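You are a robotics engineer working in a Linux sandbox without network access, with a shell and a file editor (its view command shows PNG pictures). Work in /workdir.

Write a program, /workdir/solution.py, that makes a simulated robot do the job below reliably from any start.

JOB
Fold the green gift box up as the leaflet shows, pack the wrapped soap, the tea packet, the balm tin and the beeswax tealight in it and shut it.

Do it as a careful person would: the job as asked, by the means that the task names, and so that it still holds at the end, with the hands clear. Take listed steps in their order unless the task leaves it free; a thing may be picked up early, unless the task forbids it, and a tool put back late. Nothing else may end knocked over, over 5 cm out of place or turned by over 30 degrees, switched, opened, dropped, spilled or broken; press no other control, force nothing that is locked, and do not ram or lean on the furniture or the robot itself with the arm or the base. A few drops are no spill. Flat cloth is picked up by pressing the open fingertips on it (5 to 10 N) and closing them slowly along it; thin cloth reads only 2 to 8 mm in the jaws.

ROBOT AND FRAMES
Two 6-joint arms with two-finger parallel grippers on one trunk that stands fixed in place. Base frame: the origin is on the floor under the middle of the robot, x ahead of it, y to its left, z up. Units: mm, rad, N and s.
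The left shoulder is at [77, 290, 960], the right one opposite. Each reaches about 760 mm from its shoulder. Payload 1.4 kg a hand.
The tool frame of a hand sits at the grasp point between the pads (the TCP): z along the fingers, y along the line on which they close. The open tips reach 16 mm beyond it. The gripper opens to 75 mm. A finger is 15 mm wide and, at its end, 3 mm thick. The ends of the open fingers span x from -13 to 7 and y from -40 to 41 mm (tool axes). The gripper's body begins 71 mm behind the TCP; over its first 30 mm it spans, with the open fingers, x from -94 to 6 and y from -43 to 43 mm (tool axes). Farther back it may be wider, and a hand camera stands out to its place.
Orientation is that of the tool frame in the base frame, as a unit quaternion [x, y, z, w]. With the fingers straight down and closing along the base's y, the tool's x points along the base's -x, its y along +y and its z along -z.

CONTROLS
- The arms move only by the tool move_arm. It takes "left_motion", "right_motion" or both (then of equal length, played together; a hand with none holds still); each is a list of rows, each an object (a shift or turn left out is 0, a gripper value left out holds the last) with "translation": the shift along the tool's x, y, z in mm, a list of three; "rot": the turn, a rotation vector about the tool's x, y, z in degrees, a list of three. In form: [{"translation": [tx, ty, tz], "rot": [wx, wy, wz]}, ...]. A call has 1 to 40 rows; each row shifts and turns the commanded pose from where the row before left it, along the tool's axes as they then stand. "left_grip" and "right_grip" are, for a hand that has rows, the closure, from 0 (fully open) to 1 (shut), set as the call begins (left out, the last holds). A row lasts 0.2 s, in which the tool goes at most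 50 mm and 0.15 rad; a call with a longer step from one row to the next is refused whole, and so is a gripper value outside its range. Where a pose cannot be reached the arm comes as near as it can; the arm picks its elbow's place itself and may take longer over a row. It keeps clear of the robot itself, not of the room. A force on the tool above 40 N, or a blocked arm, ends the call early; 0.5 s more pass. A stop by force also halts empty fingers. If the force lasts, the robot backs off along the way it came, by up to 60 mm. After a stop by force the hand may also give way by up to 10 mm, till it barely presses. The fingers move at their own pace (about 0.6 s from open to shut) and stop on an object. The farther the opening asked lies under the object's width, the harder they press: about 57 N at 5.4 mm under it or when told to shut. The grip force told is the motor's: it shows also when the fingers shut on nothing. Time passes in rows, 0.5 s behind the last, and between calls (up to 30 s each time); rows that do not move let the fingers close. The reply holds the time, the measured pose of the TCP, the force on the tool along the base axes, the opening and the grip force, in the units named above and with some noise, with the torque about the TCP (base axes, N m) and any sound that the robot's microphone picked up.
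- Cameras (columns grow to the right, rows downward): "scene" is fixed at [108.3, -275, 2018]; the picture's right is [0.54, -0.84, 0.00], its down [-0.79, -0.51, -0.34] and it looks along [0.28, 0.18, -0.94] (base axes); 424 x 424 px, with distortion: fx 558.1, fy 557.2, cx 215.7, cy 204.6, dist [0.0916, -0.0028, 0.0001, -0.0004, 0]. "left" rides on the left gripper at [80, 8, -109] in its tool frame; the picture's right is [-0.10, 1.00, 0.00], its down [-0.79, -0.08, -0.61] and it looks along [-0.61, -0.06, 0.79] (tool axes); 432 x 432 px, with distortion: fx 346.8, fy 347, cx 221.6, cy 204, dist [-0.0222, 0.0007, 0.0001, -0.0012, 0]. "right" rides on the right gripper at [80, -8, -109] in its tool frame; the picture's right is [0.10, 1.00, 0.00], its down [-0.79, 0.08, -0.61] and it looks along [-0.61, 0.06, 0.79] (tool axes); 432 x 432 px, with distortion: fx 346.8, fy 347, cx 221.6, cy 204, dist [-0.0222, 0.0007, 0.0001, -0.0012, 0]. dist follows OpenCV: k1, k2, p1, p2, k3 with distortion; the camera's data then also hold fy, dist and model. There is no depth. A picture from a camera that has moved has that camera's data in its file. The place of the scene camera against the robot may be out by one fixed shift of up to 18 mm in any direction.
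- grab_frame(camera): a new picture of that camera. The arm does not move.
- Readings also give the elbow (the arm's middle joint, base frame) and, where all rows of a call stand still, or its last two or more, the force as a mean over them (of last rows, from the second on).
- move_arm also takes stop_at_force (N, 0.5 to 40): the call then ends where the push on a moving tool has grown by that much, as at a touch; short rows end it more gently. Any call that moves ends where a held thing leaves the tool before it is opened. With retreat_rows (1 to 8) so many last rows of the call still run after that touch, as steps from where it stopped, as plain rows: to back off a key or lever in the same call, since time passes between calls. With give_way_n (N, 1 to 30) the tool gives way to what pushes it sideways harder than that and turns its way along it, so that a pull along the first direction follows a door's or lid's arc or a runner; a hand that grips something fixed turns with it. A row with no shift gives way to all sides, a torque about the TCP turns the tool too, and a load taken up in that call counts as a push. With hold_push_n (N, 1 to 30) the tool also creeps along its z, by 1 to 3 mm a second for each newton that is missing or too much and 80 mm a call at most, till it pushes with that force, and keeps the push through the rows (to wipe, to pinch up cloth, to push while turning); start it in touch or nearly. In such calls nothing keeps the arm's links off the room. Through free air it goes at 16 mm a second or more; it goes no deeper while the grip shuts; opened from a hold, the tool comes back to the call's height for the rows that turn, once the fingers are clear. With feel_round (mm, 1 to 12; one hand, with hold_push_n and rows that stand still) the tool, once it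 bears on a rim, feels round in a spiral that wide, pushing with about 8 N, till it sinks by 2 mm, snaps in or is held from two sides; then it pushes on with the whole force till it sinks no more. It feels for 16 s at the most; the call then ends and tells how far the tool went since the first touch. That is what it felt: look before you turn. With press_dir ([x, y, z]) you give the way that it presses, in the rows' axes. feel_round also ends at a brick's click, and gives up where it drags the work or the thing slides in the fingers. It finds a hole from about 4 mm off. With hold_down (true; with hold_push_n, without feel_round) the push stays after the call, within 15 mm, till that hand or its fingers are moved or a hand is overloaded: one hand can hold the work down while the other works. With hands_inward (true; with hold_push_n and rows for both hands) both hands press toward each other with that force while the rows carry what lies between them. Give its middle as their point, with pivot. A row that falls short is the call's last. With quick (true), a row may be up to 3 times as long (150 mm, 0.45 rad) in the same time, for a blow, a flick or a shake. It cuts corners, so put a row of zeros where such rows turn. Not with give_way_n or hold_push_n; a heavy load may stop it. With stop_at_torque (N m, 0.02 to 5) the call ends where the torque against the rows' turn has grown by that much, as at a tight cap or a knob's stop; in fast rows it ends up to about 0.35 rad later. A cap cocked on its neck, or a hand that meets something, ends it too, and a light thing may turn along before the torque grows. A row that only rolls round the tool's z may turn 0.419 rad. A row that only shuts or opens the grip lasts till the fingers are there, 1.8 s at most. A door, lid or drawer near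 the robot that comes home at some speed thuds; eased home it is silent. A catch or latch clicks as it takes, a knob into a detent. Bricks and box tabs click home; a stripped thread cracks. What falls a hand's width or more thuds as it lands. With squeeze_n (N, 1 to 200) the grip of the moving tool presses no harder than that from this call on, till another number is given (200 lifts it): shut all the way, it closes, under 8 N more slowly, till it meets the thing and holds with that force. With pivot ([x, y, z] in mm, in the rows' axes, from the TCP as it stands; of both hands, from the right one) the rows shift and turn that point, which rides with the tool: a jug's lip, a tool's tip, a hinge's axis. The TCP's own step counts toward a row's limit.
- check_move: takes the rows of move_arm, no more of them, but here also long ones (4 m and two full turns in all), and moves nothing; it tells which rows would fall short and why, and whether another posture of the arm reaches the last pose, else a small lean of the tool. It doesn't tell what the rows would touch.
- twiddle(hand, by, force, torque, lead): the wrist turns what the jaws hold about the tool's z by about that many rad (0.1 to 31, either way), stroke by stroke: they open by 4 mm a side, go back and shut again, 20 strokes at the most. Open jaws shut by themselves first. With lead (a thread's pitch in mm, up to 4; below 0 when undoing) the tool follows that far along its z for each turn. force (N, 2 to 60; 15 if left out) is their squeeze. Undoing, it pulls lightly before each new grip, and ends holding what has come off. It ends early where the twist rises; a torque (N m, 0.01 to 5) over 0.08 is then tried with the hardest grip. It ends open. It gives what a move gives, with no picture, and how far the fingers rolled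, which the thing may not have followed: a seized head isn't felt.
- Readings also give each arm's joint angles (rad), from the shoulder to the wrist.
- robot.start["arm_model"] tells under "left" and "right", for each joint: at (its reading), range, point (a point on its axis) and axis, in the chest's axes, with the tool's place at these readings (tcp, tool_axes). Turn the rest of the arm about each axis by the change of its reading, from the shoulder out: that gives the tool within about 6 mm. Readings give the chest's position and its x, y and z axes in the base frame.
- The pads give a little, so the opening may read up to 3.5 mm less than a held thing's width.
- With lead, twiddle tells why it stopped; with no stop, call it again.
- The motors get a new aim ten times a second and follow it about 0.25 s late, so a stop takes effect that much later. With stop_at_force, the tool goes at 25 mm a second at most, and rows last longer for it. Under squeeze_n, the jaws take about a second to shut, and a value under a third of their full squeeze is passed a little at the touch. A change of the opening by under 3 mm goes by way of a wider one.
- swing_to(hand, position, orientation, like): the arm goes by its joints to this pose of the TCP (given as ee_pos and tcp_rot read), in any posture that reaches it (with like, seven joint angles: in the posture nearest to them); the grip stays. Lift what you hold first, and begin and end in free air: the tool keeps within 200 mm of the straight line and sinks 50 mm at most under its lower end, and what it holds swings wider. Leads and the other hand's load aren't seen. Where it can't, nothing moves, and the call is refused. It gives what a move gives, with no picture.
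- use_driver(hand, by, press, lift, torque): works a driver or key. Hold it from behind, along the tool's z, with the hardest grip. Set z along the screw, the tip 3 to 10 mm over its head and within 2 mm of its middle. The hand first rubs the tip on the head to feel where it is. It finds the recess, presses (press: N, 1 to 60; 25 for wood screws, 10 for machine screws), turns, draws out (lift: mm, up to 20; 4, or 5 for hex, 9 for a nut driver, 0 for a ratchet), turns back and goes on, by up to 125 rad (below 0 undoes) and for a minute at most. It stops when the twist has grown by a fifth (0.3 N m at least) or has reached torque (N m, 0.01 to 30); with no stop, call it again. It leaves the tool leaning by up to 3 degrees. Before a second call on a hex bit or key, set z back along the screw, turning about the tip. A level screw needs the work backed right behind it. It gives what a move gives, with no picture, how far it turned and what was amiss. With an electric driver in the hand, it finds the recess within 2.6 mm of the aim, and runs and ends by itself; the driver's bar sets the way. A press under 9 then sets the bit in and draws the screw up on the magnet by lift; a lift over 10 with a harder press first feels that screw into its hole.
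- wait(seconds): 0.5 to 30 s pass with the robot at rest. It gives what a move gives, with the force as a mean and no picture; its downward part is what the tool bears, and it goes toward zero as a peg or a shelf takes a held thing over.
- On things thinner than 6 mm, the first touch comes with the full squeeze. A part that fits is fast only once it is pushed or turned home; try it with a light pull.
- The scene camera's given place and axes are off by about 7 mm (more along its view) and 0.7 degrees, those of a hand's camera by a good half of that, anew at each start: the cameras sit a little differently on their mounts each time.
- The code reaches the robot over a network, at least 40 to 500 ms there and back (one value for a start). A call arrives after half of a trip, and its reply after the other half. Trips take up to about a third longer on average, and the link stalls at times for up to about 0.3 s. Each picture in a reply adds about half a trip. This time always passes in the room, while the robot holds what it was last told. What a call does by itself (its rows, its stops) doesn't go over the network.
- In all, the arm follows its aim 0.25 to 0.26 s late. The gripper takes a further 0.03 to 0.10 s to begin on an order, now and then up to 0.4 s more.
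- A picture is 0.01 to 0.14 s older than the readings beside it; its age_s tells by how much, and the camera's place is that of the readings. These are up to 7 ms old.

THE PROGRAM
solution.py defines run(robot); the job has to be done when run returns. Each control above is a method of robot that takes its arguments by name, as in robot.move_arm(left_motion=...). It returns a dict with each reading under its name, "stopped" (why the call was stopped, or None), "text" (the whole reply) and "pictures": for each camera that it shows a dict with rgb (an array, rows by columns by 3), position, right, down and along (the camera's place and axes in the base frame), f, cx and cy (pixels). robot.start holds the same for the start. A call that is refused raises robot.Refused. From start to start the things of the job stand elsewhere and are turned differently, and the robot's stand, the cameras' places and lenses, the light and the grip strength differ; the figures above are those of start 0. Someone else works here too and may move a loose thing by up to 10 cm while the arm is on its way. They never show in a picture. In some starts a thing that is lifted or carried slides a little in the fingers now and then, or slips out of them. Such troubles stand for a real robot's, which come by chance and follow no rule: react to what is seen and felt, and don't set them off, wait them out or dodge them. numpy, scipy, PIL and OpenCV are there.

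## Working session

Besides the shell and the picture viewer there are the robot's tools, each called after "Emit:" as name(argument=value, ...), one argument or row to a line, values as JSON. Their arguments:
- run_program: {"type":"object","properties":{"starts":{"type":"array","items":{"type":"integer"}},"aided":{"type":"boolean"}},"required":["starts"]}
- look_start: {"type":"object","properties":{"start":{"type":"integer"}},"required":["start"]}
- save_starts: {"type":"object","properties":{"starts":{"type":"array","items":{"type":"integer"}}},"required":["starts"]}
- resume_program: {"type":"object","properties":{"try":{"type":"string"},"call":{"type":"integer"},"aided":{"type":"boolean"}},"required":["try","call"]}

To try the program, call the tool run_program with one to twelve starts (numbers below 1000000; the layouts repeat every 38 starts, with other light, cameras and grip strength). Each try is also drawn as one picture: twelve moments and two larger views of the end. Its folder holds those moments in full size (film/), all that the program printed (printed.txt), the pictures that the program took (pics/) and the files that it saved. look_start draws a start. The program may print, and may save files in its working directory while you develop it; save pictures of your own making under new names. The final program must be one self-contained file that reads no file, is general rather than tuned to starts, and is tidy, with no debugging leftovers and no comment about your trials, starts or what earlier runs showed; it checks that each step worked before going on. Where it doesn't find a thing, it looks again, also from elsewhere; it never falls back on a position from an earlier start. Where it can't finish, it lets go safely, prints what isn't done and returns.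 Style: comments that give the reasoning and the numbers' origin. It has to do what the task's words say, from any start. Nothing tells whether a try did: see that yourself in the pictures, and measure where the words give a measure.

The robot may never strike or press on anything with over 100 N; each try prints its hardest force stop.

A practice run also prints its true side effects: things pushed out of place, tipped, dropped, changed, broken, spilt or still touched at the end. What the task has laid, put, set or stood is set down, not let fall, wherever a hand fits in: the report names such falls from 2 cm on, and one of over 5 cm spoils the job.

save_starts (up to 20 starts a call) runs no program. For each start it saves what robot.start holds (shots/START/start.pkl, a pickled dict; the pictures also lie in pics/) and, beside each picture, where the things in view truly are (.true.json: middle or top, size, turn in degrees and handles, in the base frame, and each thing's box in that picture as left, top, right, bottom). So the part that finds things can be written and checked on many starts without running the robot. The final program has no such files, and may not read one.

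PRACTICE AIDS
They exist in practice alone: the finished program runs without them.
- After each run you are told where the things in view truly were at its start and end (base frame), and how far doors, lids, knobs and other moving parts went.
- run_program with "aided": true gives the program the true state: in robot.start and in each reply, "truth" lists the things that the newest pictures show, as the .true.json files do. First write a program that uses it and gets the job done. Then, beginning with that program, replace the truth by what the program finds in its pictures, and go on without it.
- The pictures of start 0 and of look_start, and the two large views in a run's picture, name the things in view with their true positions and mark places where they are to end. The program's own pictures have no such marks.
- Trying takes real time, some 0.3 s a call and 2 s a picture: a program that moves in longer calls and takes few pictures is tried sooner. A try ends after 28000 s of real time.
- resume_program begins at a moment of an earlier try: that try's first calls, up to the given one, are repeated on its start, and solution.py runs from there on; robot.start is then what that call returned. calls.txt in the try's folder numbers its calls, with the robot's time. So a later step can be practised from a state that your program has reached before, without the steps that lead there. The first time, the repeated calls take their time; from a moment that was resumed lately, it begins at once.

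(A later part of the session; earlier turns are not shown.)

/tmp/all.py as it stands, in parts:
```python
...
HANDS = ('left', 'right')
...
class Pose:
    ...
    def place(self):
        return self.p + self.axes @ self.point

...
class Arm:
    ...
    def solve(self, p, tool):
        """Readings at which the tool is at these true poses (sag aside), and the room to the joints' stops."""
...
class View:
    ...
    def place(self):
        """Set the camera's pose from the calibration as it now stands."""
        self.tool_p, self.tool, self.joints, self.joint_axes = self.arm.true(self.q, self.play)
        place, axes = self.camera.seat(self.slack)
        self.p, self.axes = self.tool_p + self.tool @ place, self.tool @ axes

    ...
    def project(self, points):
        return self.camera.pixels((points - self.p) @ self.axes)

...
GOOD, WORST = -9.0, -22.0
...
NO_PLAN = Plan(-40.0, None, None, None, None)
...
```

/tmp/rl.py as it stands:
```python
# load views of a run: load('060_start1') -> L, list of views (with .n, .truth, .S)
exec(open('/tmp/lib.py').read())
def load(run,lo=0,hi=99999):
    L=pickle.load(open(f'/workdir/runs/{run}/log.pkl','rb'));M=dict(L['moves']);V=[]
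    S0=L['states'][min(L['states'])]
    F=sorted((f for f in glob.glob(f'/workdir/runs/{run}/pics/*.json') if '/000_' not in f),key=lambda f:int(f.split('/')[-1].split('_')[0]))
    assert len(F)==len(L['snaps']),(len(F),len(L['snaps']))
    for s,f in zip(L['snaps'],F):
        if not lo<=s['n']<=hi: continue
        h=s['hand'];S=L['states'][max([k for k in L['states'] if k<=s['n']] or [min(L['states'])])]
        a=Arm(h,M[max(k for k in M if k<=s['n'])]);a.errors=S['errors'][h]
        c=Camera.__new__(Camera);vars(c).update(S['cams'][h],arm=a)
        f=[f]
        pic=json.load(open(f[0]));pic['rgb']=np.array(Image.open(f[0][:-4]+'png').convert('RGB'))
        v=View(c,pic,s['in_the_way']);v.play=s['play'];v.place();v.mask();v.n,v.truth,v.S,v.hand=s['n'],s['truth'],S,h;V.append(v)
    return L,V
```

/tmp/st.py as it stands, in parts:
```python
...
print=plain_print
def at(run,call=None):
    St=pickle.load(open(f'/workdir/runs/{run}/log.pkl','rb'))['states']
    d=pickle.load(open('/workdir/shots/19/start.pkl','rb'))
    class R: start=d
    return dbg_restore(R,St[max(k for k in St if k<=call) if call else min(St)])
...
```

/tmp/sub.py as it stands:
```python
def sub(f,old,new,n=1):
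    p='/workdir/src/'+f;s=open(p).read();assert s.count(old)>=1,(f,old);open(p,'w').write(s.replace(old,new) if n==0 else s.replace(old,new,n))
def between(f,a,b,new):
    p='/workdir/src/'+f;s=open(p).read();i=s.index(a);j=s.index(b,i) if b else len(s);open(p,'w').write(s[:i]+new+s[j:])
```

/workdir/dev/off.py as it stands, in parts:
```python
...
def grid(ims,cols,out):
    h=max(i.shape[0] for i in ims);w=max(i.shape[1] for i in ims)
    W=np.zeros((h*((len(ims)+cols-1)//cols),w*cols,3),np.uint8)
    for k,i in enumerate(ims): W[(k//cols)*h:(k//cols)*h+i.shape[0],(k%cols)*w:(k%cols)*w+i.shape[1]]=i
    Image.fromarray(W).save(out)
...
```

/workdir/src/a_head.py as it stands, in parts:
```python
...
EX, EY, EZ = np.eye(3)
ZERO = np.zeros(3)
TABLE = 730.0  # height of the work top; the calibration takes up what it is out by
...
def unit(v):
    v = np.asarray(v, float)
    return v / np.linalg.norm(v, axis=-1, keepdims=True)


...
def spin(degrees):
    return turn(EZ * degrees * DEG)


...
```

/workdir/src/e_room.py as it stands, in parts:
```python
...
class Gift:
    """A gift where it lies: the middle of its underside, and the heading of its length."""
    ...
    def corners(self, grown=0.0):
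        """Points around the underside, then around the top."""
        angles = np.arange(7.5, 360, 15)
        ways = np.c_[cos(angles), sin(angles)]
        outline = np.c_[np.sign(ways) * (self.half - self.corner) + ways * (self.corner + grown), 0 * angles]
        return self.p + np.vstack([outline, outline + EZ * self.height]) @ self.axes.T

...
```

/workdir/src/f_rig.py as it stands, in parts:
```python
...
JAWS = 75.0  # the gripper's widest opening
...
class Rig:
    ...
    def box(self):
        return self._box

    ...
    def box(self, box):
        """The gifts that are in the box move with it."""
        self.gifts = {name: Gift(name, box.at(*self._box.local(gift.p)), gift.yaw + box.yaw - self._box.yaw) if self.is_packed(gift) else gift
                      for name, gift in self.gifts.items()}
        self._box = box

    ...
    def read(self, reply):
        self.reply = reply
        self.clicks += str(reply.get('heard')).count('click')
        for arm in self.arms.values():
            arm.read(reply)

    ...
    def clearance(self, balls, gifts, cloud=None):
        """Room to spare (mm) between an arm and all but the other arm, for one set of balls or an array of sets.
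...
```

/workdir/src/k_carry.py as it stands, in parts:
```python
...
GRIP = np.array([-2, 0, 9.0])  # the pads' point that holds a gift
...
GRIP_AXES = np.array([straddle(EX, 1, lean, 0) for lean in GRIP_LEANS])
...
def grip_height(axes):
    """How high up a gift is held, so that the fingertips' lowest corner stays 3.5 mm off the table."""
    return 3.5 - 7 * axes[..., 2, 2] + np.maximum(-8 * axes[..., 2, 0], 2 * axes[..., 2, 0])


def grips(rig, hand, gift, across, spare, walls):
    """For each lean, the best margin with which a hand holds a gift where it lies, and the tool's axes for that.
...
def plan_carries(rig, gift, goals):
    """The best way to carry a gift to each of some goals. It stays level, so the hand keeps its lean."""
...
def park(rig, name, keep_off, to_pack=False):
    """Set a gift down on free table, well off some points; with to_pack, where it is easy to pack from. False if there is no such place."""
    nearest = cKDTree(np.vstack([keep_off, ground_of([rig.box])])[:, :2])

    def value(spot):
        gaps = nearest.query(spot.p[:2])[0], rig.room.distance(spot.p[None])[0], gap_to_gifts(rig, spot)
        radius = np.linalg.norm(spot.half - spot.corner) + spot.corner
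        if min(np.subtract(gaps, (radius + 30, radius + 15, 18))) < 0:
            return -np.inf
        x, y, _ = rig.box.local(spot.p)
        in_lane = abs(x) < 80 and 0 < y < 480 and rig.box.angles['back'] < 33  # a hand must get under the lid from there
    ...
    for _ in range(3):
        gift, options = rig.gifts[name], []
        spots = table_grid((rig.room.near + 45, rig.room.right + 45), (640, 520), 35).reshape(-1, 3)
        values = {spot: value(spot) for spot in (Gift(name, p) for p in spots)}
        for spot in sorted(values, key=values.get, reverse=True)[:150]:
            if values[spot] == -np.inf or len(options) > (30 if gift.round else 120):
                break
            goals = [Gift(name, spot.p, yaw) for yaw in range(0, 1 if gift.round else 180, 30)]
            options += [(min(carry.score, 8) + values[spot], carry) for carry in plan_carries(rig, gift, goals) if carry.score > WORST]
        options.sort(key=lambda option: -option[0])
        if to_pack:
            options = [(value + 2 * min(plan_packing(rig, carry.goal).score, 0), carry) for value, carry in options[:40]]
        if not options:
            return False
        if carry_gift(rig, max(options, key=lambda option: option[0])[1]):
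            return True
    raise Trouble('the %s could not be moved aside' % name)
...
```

View /tmp/m.png

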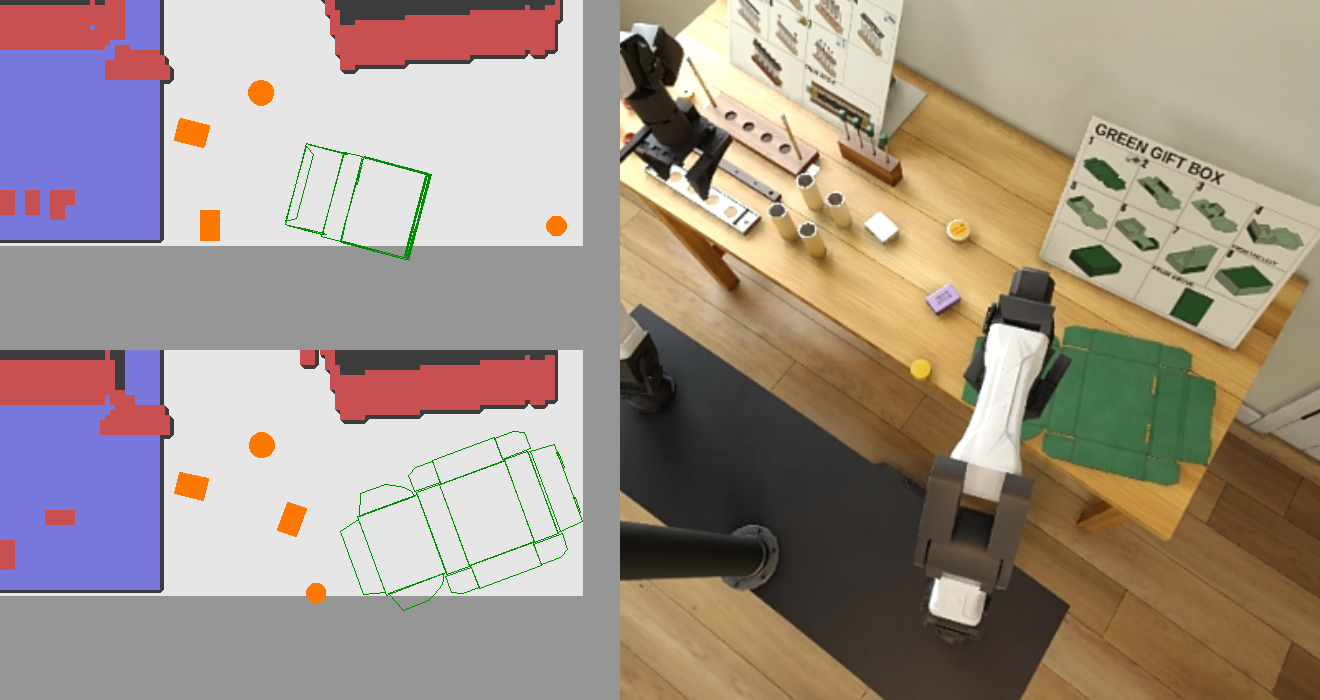

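```bash
cd /workdir; grep -n "tea packet" runs/064_start62/lines.txt | cut -c1-150; sed -n '/def clearance/,/^    def /p' src/f_rig.py; sed -n 1,60p src/h_plan.py; cat > /tmp/gr.py <<'E'
exec(open('/tmp/st.py').read())
def parts(rig,hand,gift,across,spare=24):
    cloud = rig.box.cloud()
    walls = cKDTree(np.vstack([cloud[cloud[:, 2] > TABLE + 8], ZERO]))
    arm = rig.arms[hand]
    turns = range(0, 360, 20) if gift.round else (90 * across, 90 * across + 180)
    axes = np.array([spin(gift.yaw + yaw) @ GRIP_AXES for yaw in turns])
    p = gift.p + EZ * grip_height(axes)[..., None] - axes @ GRIP
    _, slack, points, _ = arm.solve(p, axes)
    s0=slack
    slack = np.min([slack] + [arm.solve(p + shift, axes)[1] for shift in (EZ * 70, unit(gift.p - arm.origin) * 14)], 0)
    balls = arm.balls(p, axes, points, min(2 * gift.half[across] + spare, JAWS))
    others = [other for other in rig.gifts.values() if other.name != gift.name]
    print(hand,across,'reach',((slack - 0.08) * 120).round().tolist(),'clear',(rig.clearance(balls, others) + 4).round().tolist(),'all',grips(rig,hand,gift,across,spare,walls)[0].round())
E
python3 - <<'E'
exec(open('/tmp/gr.py').read())
for run,call in (('065_start100',606),('064_start62',100)):
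    rig=at(run,call)
    for h in HANDS:
        for a in (0,1): parts(rig,h,rig.gifts['tea packet'],a)
E
```

```text
4:42   gift tea packet 22 ['0.62+0.28', '0.48+0.03', '0.32+-0.01'] [577.5 236.5 730. ] 77 | ([566.0, 241.0, 739.0], 78.0)
272:662 pack tea packet -14
273:662 carry tea packet -14 left 1 [577.5 236.5] -> [543. 164.] 60
274:664   traced tea packet 1.27 [577.5 236.5 730. ] 77 [-4. -1.  0.] 77 | ([566.0, 241.0, 739.0], 78.0)
275:673   tea packet gripped 43.8 [572.9 234.2 740. ] | ([565.0, 241.0, 739.0], 77.0, 0)
276:682   tea packet down 43.8 [543.3 163.1 729.6] | ([537.0, 168.0, 739.0], 60.0, 0)
277:685   traced tea packet 1.26 [543. 164. 730.] 60 [ 2. -1.  0.] 60 | ([537.0, 168.0, 739.0], 60.0)
278:686   tea packet left [545. 163. 730.] | ([537.0, 168.0, 739.0], 60.0, 0)
280:686 pack tea packet 6
281:686 carry tea packet 6 left 0 [545. 163.] -> [ 375.  -107.3] -15
282:688   traced tea packet 1.27 [545. 163. 730.] 60 [ 0. -1.  0.] 60 | ([537.0, 168.0, 739.0], 60.0)
283:697   tea packet gripped 59.6 [545.8 162.3 741.3] | ([537.0, 168.0, 739.0], 60.0, 0)
284:708   tea packet down 59.6 [ 376.6 -107.5  731.1] | ([370.0, -103.0, 742.0], -15.0, 0)
285:711   traced tea packet 1.31 [ 375.  -107.3  733. ] -15 [3. 0. 0.] -15 | ([369.0, -102.0, 742.0], -15.0)
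286:712   tea packet left [ 378.  -107.3  733. ] | ([369.0, -102.0, 742.0], -15.0, 0)
    def clearance(self, balls, gifts, cloud=None):
        """Room to spare (mm) between an arm and all but the other arm, for one set of balls or an array of sets.

        The stand and the mapped things are given 12 mm. Table and box count only when the box's cloud is given.
        """
        balls = np.delete(balls, np.s_[UPPER:UPPER + 5], -2)
        centres, radii = balls[..., :3], balls[..., 3]
        gaps = np.minimum(from_stand(centres), self.room.distance(centres)) - 12
        gaps[..., MOTOR] = np.minimum(gaps[..., MOTOR], centres[..., MOTOR, 2] - TABLE - 55)  # above the box's walls
        if cloud is not None:
            gaps = np.min([gaps, centres[..., 2] - TABLE - 3, cloud.query(centres, distance_upper_bound=90)[0] - 2], 0)
        return np.min([(gaps - radii).min(-1)] + [gift_gaps(balls, gift) for gift in gifts], 0)

    def route(self, hand, goal, opening, other=None):

# ---------------------------------------------------------------- choosing how to do a step

AMPLE = 15.0  # mm of clearance beyond which more is no better
# A plan's score is the worth of its tightest clearance, less its costs. Above GOOD
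# only the safety margins are touched; under WORST the hands would meet something.
GOOD, WORST = -9.0, -22.0
Plan = namedtuple('Plan', 'score hand way other_way balls')
NO_PLAN = Plan(-40.0, None, None, None, None)


def worth(margin):
    """What a clearance counts for; eating into the safety margins counts three times."""
    return np.minimum(margin, AMPLE) + 2 * np.minimum(margin, 0)


class Part:
    """One hand's part in a step: the ways to do it, each with a cost and key poses in the box's frame.

    The hand is to keep clear of the cloud, and to be able to press down with `need` (N),
    and to give the `last_push` (a force) at its last key pose.
    """

    def __init__(self, ways, costs, keys, opening, cloud, need=None, shortlist=40, last_push=None):
        self.ways, self.costs, self.opening, self.shortlist = ways, np.array(costs), opening, shortlist
        self.last_push = last_push
        self.p, self.axes = (np.array([[getattr(pose, field) for pose in row] for row in keys]) for field in ('p', 'axes'))
        self.need = None if need is None else np.broadcast_to(need, len(ways))
        balls = np.vstack([hand_balls('left', opening)[~ENDS], hand_balls('right', opening)[8]])
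        centres = balls[:, :3] @ np.swapaxes(self.axes, -1, -2) + self.p[..., None, :]
        gaps = np.minimum(centres[..., 2] - 3, cKDTree(cloud).query(centres, distance_upper_bound=52)[0] - 2)
        self.margins = (gaps - balls[:, 3]).min((1, 2))

    def reach(self, rig, hand, boxes, ways):
        """Poses, joints, margins and costs of some ways with the box at these places, as far as the arm alone tells."""
        p = np.concatenate([box.p + self.p[ways] @ box.axes.T for box in boxes], 1)
        axes = np.concatenate([box.axes @ self.axes[ways] for box in boxes], 1)
        _, slack, points, joint_axes = rig.arms[hand].solve(p, axes)
        margins, costs = np.minimum(self.margins[ways], (slack.min(1) - 0.08) * 120), self.costs[ways]
        tips = p + axes @ TIP
        if self.need is not None:
            margins = np.minimum(margins, rig.room.inside(tips).min(1) - 5)
            costs = costs + 40 * np.maximum(0, 1 - strongest_press(tips, points, joint_axes, EZ).min(1) / self.need[ways])
        if self.last_push is not None:
            share = strongest_press(tips[:, -1], points[:, -1], joint_axes[:, -1], boxes[-1].axes @ self.last_push)
            costs = costs + 30 * np.maximum(0, 1 - share)
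        return p, axes, points, margins, costs

    def rate(self, rig, hand, boxes, gifts):
        """The most promising ways, with their margins, costs and balls."""
        ways = np.nonzero(self.margins > -8)[0]
        p, axes, points, margins, costs = self.reach(rig, hand, boxes, ways)
        best = np.argsort(costs - worth(margins))
        best = best[margins[best] > -8][:self.shortlist]
        balls = rig.arms[hand].balls(p[best], axes[best], points[best], self.opening)
        margins = np.minimum(margins[best], rig.clearance(balls, gifts).min(1))
        if self.need is not None:  # a pressing hand's command lies lower, and nearer the stand
            sunk = balls[..., :MOTOR + 1, :] - [10, 0, 40, 0]
            margins = np.minimum(margins, (from_stand(sunk[..., :3]) - sunk[..., 3] - 12).min((1, 2)))
        return [self.ways[k] for k in ways[best]], margins, costs[best], balls
left 0 reach [[-117.0, -67.0, -10.0, 48.0, 99.0, 128.0, 130.0, 120.0], [-124.0, -125.0, -125.0, -127.0, -132.0, -169.0, -192.0, -209.0]] clear [[-7.0, -6.0, -7.0, -10.0, -15.0, -19.0, -22.0, -23.0], [-31.0, -27.0, -19.0, -13.0, -8.0, -5.0, -3.0, -2.0]] all [-117.  -67.  -10.  -10.  -15.  -19.  -22.  -23.]
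left 1 reach [[-36.0, -25.0, -16.0, -12.0, -12.0, -15.0, -19.0, -22.0], [-13.0, -13.0, -18.0, -27.0, -40.0, -54.0, -63.0, -72.0]] clear [[-33.0, -27.0, -24.0, -9.0, 5.0, 16.0, 22.0, 27.0], [35.0, 24.0, 6.0, -16.0, -35.0, -35.0, -37.0, -41.0]] all [-13. -13. -18. -12. -12. -15. -19. -22.]
right 0 reach [[-344.0, -315.0, -284.0, -255.0, -230.0, -212.0, -201.0, -193.0], [-240.0, -263.0, -293.0, -324.0, -355.0, -381.0, -397.0, -410.0]] clear [[-17.0, -6.0, -7.0, -10.0, -15.0, -19.0, -22.0, -23.0], [-31.0, -27.0, -19.0, -13.0, -27.0, -29.0, -18.0, -10.0]] all [-240. -263. -284. -255. -230. -212. -201. -193.]
right 1 reach [[-376.0, -332.0, -282.0, -232.0, -189.0, -156.0, -137.0, -122.0], [-203.0, -246.0, -295.0, -345.0, -390.0, -424.0, -445.0, -461.0]] clear [[-33.0, -27.0, -24.0, -9.0, 5.0, 16.0, 22.0, 27.0], [35.0, 24.0, 6.0, -16.0, -35.0, -35.0, -35.0, -35.0]] all [-203. -246. -282. -232. -189. -156. -137. -122.]
left 0 reach [[-109.0, -58.0, -1.0, 57.0, 107.0, 131.0, 131.0, 119.0], [-125.0, -126.0, -127.0, -128.0, -129.0, -161.0, -183.0, -200.0]] clear [[-9.0, -8.0, -7.0, -11.0, -15.0, -19.0, -22.0, -23.0], [-31.0, -27.0, -20.0, -13.0, -8.0, -5.0, -4.0, -3.0]] all [-109.  -58.   -7.  -11.  -15.  -19.  -22.  -23.]
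left 1 reach [[-26.0, -15.0, -8.0, -4.0, -5.0, -8.0, -12.0, -16.0], [-5.0, -5.0, -9.0, -19.0, -31.0, -43.0, -53.0, -61.0]] clear [[-33.0, -27.0, -24.0, -9.0, 5.0, 15.0, 22.0, 16.0], [35.0, 24.0, 6.0, -16.0, -35.0, -35.0, -38.0, -44.0]] all [ -5.  -5.  -9.  -9.  -5.  -8. -12. -16.]
right 0 reach [[-340.0, -311.0, -280.0, -251.0, -226.0, -207.0, -196.0, -188.0], [-235.0, -259.0, -288.0, -320.0, -351.0, -377.0, -393.0, -406.0]] clear [[-18.0, -8.0, -7.0, -11.0, -15.0, -19.0, -22.0, -23.0], [-31.0, -27.0, -20.0, -13.0, -28.0, -32.0, -23.0, -14.0]] all [-235. -259. -280. -251. -226. -207. -196. -188.]
right 1 reach [[-372.0, -328.0, -278.0, -228.0, -185.0, -152.0, -133.0, -119.0], [-199.0, -241.0, -291.0, -341.0, -386.0, -420.0, -441.0, -457.0]] clear [[-33.0, -27.0, -24.0, -9.0, 5.0, 15.0, 22.0, 18.0], [35.0, 24.0, 6.0, -16.0, -35.0, -35.0, -35.0, -35.0]] all [-199. -241. -278. -228. -185. -152. -133. -119.]
```

```bash
cd /workdir; python3 - <<'E'
exec(open('/tmp/sub.py').read())
sub('k_carry.py','''    """Set a gift down on free table, well off some points; with to_pack, where it is easy to pack from. False if there is no such place."""
''','''    """Set a gift down on free table, well off some points. False if there is no such place.

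    With to_pack, the place is to be easy to pack from. The job then hangs on this move, so the safety margins may be used up.
    """
    floor = NO_PLAN.score if to_pack else WORST
''')
sub('k_carry.py',"for carry in plan_carries(rig, gift, goals) if carry.score > WORST]","for carry in plan_carries(rig, gift, goals) if carry.score > floor]")
E
grep -n "carry\|pack\|say\|best place\|shift\|gift\|stopped\|traced\|reach" runs/065_start101/lines.txt | cut -c1-200 | head -90
```

```text
3:43   gift soap 22 ['0.77+0.62'] [451.5 234.  730. ] 94 | ([461.0, 228.0, 739.0], -86.0)
4:43   gift tea packet 22 ['0.37+-0.01', '0.43+-0.00', '0.21+-0.08'] None None | ([555.0, 109.0, 739.0], -144.0)
5:43   gift tealight 22 ['0.29+0.06', '0.48+0.32', '0.17+-0.02'] [660.5   1.5 730. ] 0 | ([667.0, -5.0, 738.0], -14.0)
6:43   gift balm tin 22 ['0.47+0.36'] [568.  206.5 730. ] 0 | ([575.0, 201.0, 739.0], 27.0)
7:59   gift tea packet 10 ['0.37+-0.14', '0.42+-0.03', '0.34+-0.00'] None None | ([555.0, 109.0, 739.0], -144.0)
8:76   gift tea packet 10 ['0.38+-0.42', '0.43+-0.01', '0.62+0.34'] [547. 114. 730.] 36 | ([555.0, 109.0, 739.0], -144.0)
11:76 best place [ 439. -250.] 30 -4 value -5 of 118 71
12:76 shift ((13.6), 'left', ((45, 150, 3.0), 114), ((-45, -95, 3.0), 57)) to [ 479.3 -232.1  730. ] 29.565407794070865
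17:85 shift ((14.0), 'left', ((45, 150, 3.0), 54), ((-45, -95, 3.0), 0)) to [ 453.4 -244.   730. ] 29.139708145542173
36:114 best place [439.  50.] 30 -7 value -20 of 123 30
37:114 carry soap 13 left 0 [451.5 234. ] -> [614. 294.] 150
38:116   traced soap 1.25 [451.5 234.  730. ] 94 [ 3. -1.  0.] 94 | ([461.0, 228.0, 739.0], -86.0)
41:134   traced soap 1.20 [614. 294. 730.] 150 [5. 4. 0.] 150 | ([624.0, 285.0, 739.0], -30.0)
43:135 carry tea packet 14 right 1 [547. 114.] -> [ 614. -441.] 0
44:137   traced tea packet 1.21 [547. 114. 730.] 36 [-3.  2.  0.] 36 | ([555.0, 109.0, 739.0], -144.0)
45:146   tea packet gripped 43.8 [545.5 118.7 744.8] | ([553.0, 111.0, 739.0], -144.0, 0)
46:154   tea packet down 43.8 [ 613.1 -440.3  728.2] | ([618.0, -445.0, 740.0], 180.0, 0)
47:157   traced tea packet 1.25 [ 614. -441.  730.] 0 [-7.  1.  0.] 0 | ([618.0, -445.0, 739.0], 180.0)
48:158   tea packet left [ 607. -440.  730.] | ([618.0, -445.0, 739.0], 180.0, 0)
49:158 shift ((0.9659814279723946), 'left', ((45, 150, 3.0), 53), ((0, -95, 3.0), 3)) to [439.  50. 730.] 30.000000000000007
58:172 shift ((1.1331762394118527), 'left', ((45, 150, 3.0), 52), ((-45, -95, 3.0), 0)) to [439.  50. 730.] 29.999999999999993
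67:194 stopped stopped in row 2 (left hand): the arm was blocked (hand on something outside); the commanded pose is now the measured on
68:194 say Trouble: stopped in row 2 (left hand): the arm was blocked (hand on something outside)
79:222 best place [499. -50.] 30 -4 value 3 of 123 55
80:222 shift ((14.5), 'left', ((45, 95, 3.0), 46), None) to [499. -50. 730.] 32.44434483102042
100:252 best place [529.  50.] 30 5 value 3 of 128 31
101:252 carry tealight -9 right 0 [660.5   1.5] -> [ 509. -441.] 0
102:254   traced tealight 0.64 [660.5   1.5 730. ] 0 None None | ([667.0, -5.0, 738.0], -14.0)
103:257   gift tealight 2 ['0.43+0.28', '0.12+-0.01', '0.13+-0.00'] [658.   -0.5 730. ] 0 | ([667.0, -5.0, 738.0], -14.0)
104:257 carry tealight -1 right 0 [658.   -0.5] -> [ 509. -441.] 0
105:259   traced tealight 0.49 [658.   -0.5 730. ] 0 None None | ([667.0, -5.0, 738.0], -14.0)
106:262   gift tealight 2 ['0.43+0.30', '0.12+-0.01', '0.14+-0.00'] [658.   -1.5 730. ] 0 | ([667.0, -5.0, 738.0], -14.0)
107:262 carry tealight -0 right 0 [658.   -1.5] -> [ 509. -441.] 0
108:264   traced tealight 0.00 [658.   -1.5 730. ] 0 None None | ([667.0, -5.0, 738.0], -14.0)
109:267   gift tealight 2 ['0.43+0.28', '0.16+-0.01'] [658.   0. 730.] 0 | ([667.0, -5.0, 738.0], -14.0)
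110:267 say Trouble: the tealight could not be moved aside
114:270 best place [499.  50.] 30 4 value 2 of 128 31
115:270 carry balm tin 15 left 0 [568.  206.5] -> [614. 189.] 0
116:272   traced balm tin 1.04 [568.  206.5 730. ] 0 [-3. -1.  0.] 0 | ([575.0, 201.0, 739.0], 27.0)
119:292   traced balm tin 1.10 [614. 189. 730.] 0 [ 0. -1.  0.] 0 | ([623.0, 183.0, 739.0], 47.0)
121:293 carry tealight -1 right 0 [658.   0.] -> [ 509. -441.] 0
122:295   traced tealight 0.57 [658.   0. 730.] 0 None None | ([667.0, -5.0, 738.0], -14.0)
123:298   gift tealight 2 ['0.44+0.28', '0.12+-0.01', '0.13+-0.00'] [658.   0. 730.] 0 | ([667.0, -5.0, 738.0], -14.0)
124:298 carry tealight -1 right 0 [658.   0.] -> [ 509. -441.] 0
125:300   traced tealight 0.00 [658.   0. 730.] 0 None None | ([667.0, -5.0, 738.0], -14.0)
126:303   gift tealight 2 ['0.42+0.27', '0.12+-0.01', '0.13+-0.01'] [658.  -1. 730.] 0 | ([667.0, -5.0, 738.0], -14.0)
127:303 carry tealight -1 right 0 [658.  -1.] -> [ 509. -441.] 0
128:305   traced tealight 0.00 [658.  -1. 730.] 0 None None | ([667.0, -5.0, 738.0], -14.0)
129:308   gift tealight 2 ['0.44+0.32', '0.14+-0.01'] [658.  -1. 730.] 0 | ([667.0, -5.0, 738.0], -14.0)
130:308 say Trouble: the tealight could not be moved aside
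142:332 best place [ 439. -250.] -15 3 value 10 of 128 32
143:332 shift ((13.25), 'left', ((0, 190, 3.0), 178), ((45, -95, 3.0), 4)) to [ 439. -250.  730.] -14.999999999999996
151:344 shift ((14.0), 'left', ((-45, 225, 3.0), 58), ((0, -30, 3.0), 55)) to [ 439. -250.  730.] -15.000000000000004
166:395 best place [ 439. -200.] 15 -17 value -18 of 131 3
167:395 shift ((12.9), 'left', ((45, 150, 3.0), 238), ((0, -95, 3.0), 45)) to [ 439. -200.  730.] 15.000000000000002
174:405 best place [439.   0.] 15 -19 value -21 of 131 2
175:405 shift ((14.0), 'left', ((45, 225, 3.0), 8), ((0, -95, 3.0), 13)) to [439.   0. 730.] 15.000000000000009
182:416 shift ((14.0), 'left', ((45, 190, 3.0), 50), ((-45, -95, 3.0), 34)) to [439.   0. 730.] 15.0
187:424 best place [ 439. -250.] 15 -17 value -24 of 131 2
188:424 carry tea packet 15 right 1 [ 607. -440.] -> [ 614. -441.] 0
189:426   traced tea packet 1.27 [ 607. -440.  730.] 0 [ 2. -1.  0.] 0 | ([618.0, -445.0, 739.0], 180.0)
190:435   tea packet gripped 43.4 [ 610.2 -443.4  745.3] | ([618.0, -448.0, 739.0], 180.0, 0)
191:442   tea packet down 43.4 [ 613.9 -439.6  729.5] | ([623.0, -443.0, 739.0], 180.0, 0)
192:445   traced tea packet 1.26 [ 614. -441.  730.] 0 [1. 2. 0.] 0 | ([623.0, -443.0, 739.0], 180.0)
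193:446   tea packet left [ 615. -439.  730.] | ([623.0, -443.0, 739.0], 180.0, 0)
194:446 shift ((14.0), 'left', ((45, 225, 3.0), 46), ((-45, -95, 3.0), 3)) to [ 439. -250.  730.] 14.99999999999999
202:458 shift ((14.0), 'left', ((45, 190, 3.0), 2), ((0, -95, 3.0), 8)) to [ 439. -250.  730.] 15.000000000000012
208:467 say Trouble: there is no room for the hands at the back ear+
212:470 best place [ 439. -200.] 15 -17 value -37 of 131 1
213:470 shift ((14.0), 'left', ((45, 190, 3.0), 2), ((-45, -95, 3.0), 18)) to [ 439. -200.  730.] 15.000000000000009
218:478 best place [ 439. -250.] 15 -17 value -37 of 131 2
219:478 shift ((14.0), 'left', ((45, 225, 3.0), 0), ((-45, -95, 3.0), 8)) to [ 439. -250.  730.] 15.000000000000014
232:513 best place [ 469. -100.] 15 2 value 44 of 134 45
233:513 shift ((14.0), 'left', ((45, 190, 3.0), 54), ((45, 20, 3.0), 56)) to [ 469. -100.  730.] 15.0
241:525 best place [ 439. -100.] 0 7 value 41 of 133 53
242:525 shift ((14.0), 'left', ((0, 150, 3.0), 28), ((0, -95, 3.0), 50)) to [ 439. -100.  730.] 3.552713678800501e-15
259:580 stopped stopped in row 4 (right hand): the force on the tool passed its limit at 40 N (the readings are from after the stop); th
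297:663 best place [529. -50.] 30 1 value 7 of 138 36
298:663 shift ((12.0), 'right', (0, 1, -30), None) to [529. -50. 730.] 29.999999999999996
316:706 stopped stopped in row 3 (left hand): the force on the tool passed its limit at 40 N (the readings are from after the stop); the
324:722 best place [ 559. -200.] 15 -0 value 22 of 148 32
325:722 shift ((12.0), 'right', (0, 1, -30), None) to [ 559. -200.  730.] 15.0
350:778 best place [ 469. -150.] 0 7 value 14 of 148 84
351:778 shift ((13.021692020184764), 'right', (0, 1, -15), None) to [ 469. -150.  730.] 7.105427357601002e-15
376:837 best place [ 499. -150.] 15 -7 value -8 of 165 5
377:837 shift ((13.5), 'right', (0, 1, -15), None) to [ 499. -150.  730.] 15.000000000000007
387:870 best place [439.   0.] 15 9 value -14 for packing of 82
388:870 shift ((13.5), 'right', (0, 1, -15), None) to [439.   0. 730.] 15.0
392:885 pack tea packet -5
393:885 carry tea packet -5 right 1 [ 615. -439.] -> [397.5  22.8] 15
```

```bash
cd /workdir; python3 - <<'E'
exec(open('/tmp/rl.py').read())
L,V=load('065_start101',252,306)
ims=[]
for v in V:
    if v.n in (254,259,264,295,300,305):
        im=v.rgb.copy();im[v.hidden>0]=im[v.hidden>0]*.6+[0,0,90];im=im.astype(np.uint8)
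        g=Gift('tealight',[658,0,730]);P=v.project(g.corners())
        cv2.polylines(im,[P[:24].astype(np.int32),P[24:].astype(np.int32)],True,(255,0,0),1)
        ims.append(im[::-1,::-1]);print(v.n,v.tool_p,v.tool[:,2])
grid(ims,3)
E
sed -n 58,79p runs/065_start101/lines.txt | cut -c1-200; grep -n "tealight" runs/065_start101/lines.txt | tail -8 | cut -c1-200
```

```text
254 [652.29  -3.62 793.38] [ 0.65  0.37 -0.66]
259 [649.41  -7.36 791.18] [ 0.65  0.36 -0.67]
264 [648.66  -9.   791.4 ] [ 0.65  0.36 -0.67]
295 [646.31  -0.42 793.13] [ 0.65  0.38 -0.66]
300 [648.25  -8.12 789.86] [ 0.65  0.36 -0.67]
305 [647.96  -7.6  788.61] [ 0.64  0.37 -0.67]
172 shift ((1.1331762394118527), 'left', ((45, 150, 3.0), 52), ((-45, -95, 3.0), 0)) to [439.  50. 730.] 29.999999999999993
174   confirm 0.86 [ 0.2 -0.9  0. ] 0.1 70
176   drag 1.00 [-3.9 -2.1] [0.9 0.4]
180 box 0.78 [439.  49.] 29  | off [-9.  5.] 0 
180 plan Overfold side+ -9 ('left', (0, 1, -30, -3), ((-45, -50, 3.0), 68))
182   confirm 0.70 [-1.8  0.   0. ] 0.1 91
186   push 65 [ 3.7 -0.3 -4.3] | side+ 62
187   push 100 [ 0.6 -0.3 -3. ] | side+ 98
189   push 130 [-1.4 -2.5 -1.5] | side+ 134
194 stopped stopped in row 2 (left hand): the arm was blocked (hand on something outside); the commanded pose is now the measured on
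194 say Trouble: stopped in row 2 (left hand): the arm was blocked (hand on something outside)
201 box 0.75 [432.  50.] 33 side+ 82 front ear+ -5 back ear+ -6 | off [-10.   6.] 1 
201   state 199 cpu 24
201 plan Overfold side+ -1 ('left', (35, 1, -30, -10), ((-45, -50, 3.0), 128))
203   confirm 0.85 [-0.7  0.9  0. ] -0.0 107
210   push 100 [-1.2  1.4 -1.1] | side+ 104
212   push 130 [-5.1  0.9  0.2] | side+ 136
217   push 159 [-2.7  0.6 -0.6] | side+ 160
222 box 0.81 [432.  50.] 32 side+ 93 front ear+ -41 back ear+ -40 | off [-10.   6.] 0 
222   state 220 cpu 26
222 plan Lever side- -40 (None, None, None)
222 best place [499. -50.] 30 -4 value 3 of 123 55
130:308 say Trouble: the tealight could not be moved aside
424:980 pack tealight 1
425:980 carry tealight 1 right 0 [658.  -1.] -> [477.4  -8.6] 15
426:982   traced tealight 1.08 [658.  -1. 730.] 0 [-2.  5.  0.] 0 | ([667.0, -5.0, 738.0], -14.0)
427:991   tealight gripped 37.5 [655.6   4.8 741.2] | ([665.0, -1.0, 738.0], -15.0, 0)
428:1003   tealight down 37.5 [482.1  -5.9 734.2] | ([490.0, -9.0, 741.0], -40.0, 1)
429:1006   traced tealight 1.18 [477.4  -8.6 733. ] 15 [ 7. -2.  0.] 0 | ([490.0, -13.0, 741.0], -38.0)
430:1007   tealight left [484.4 -10.6 733. ] | ([490.0, -13.0, 741.0], -38.0, 0)
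```

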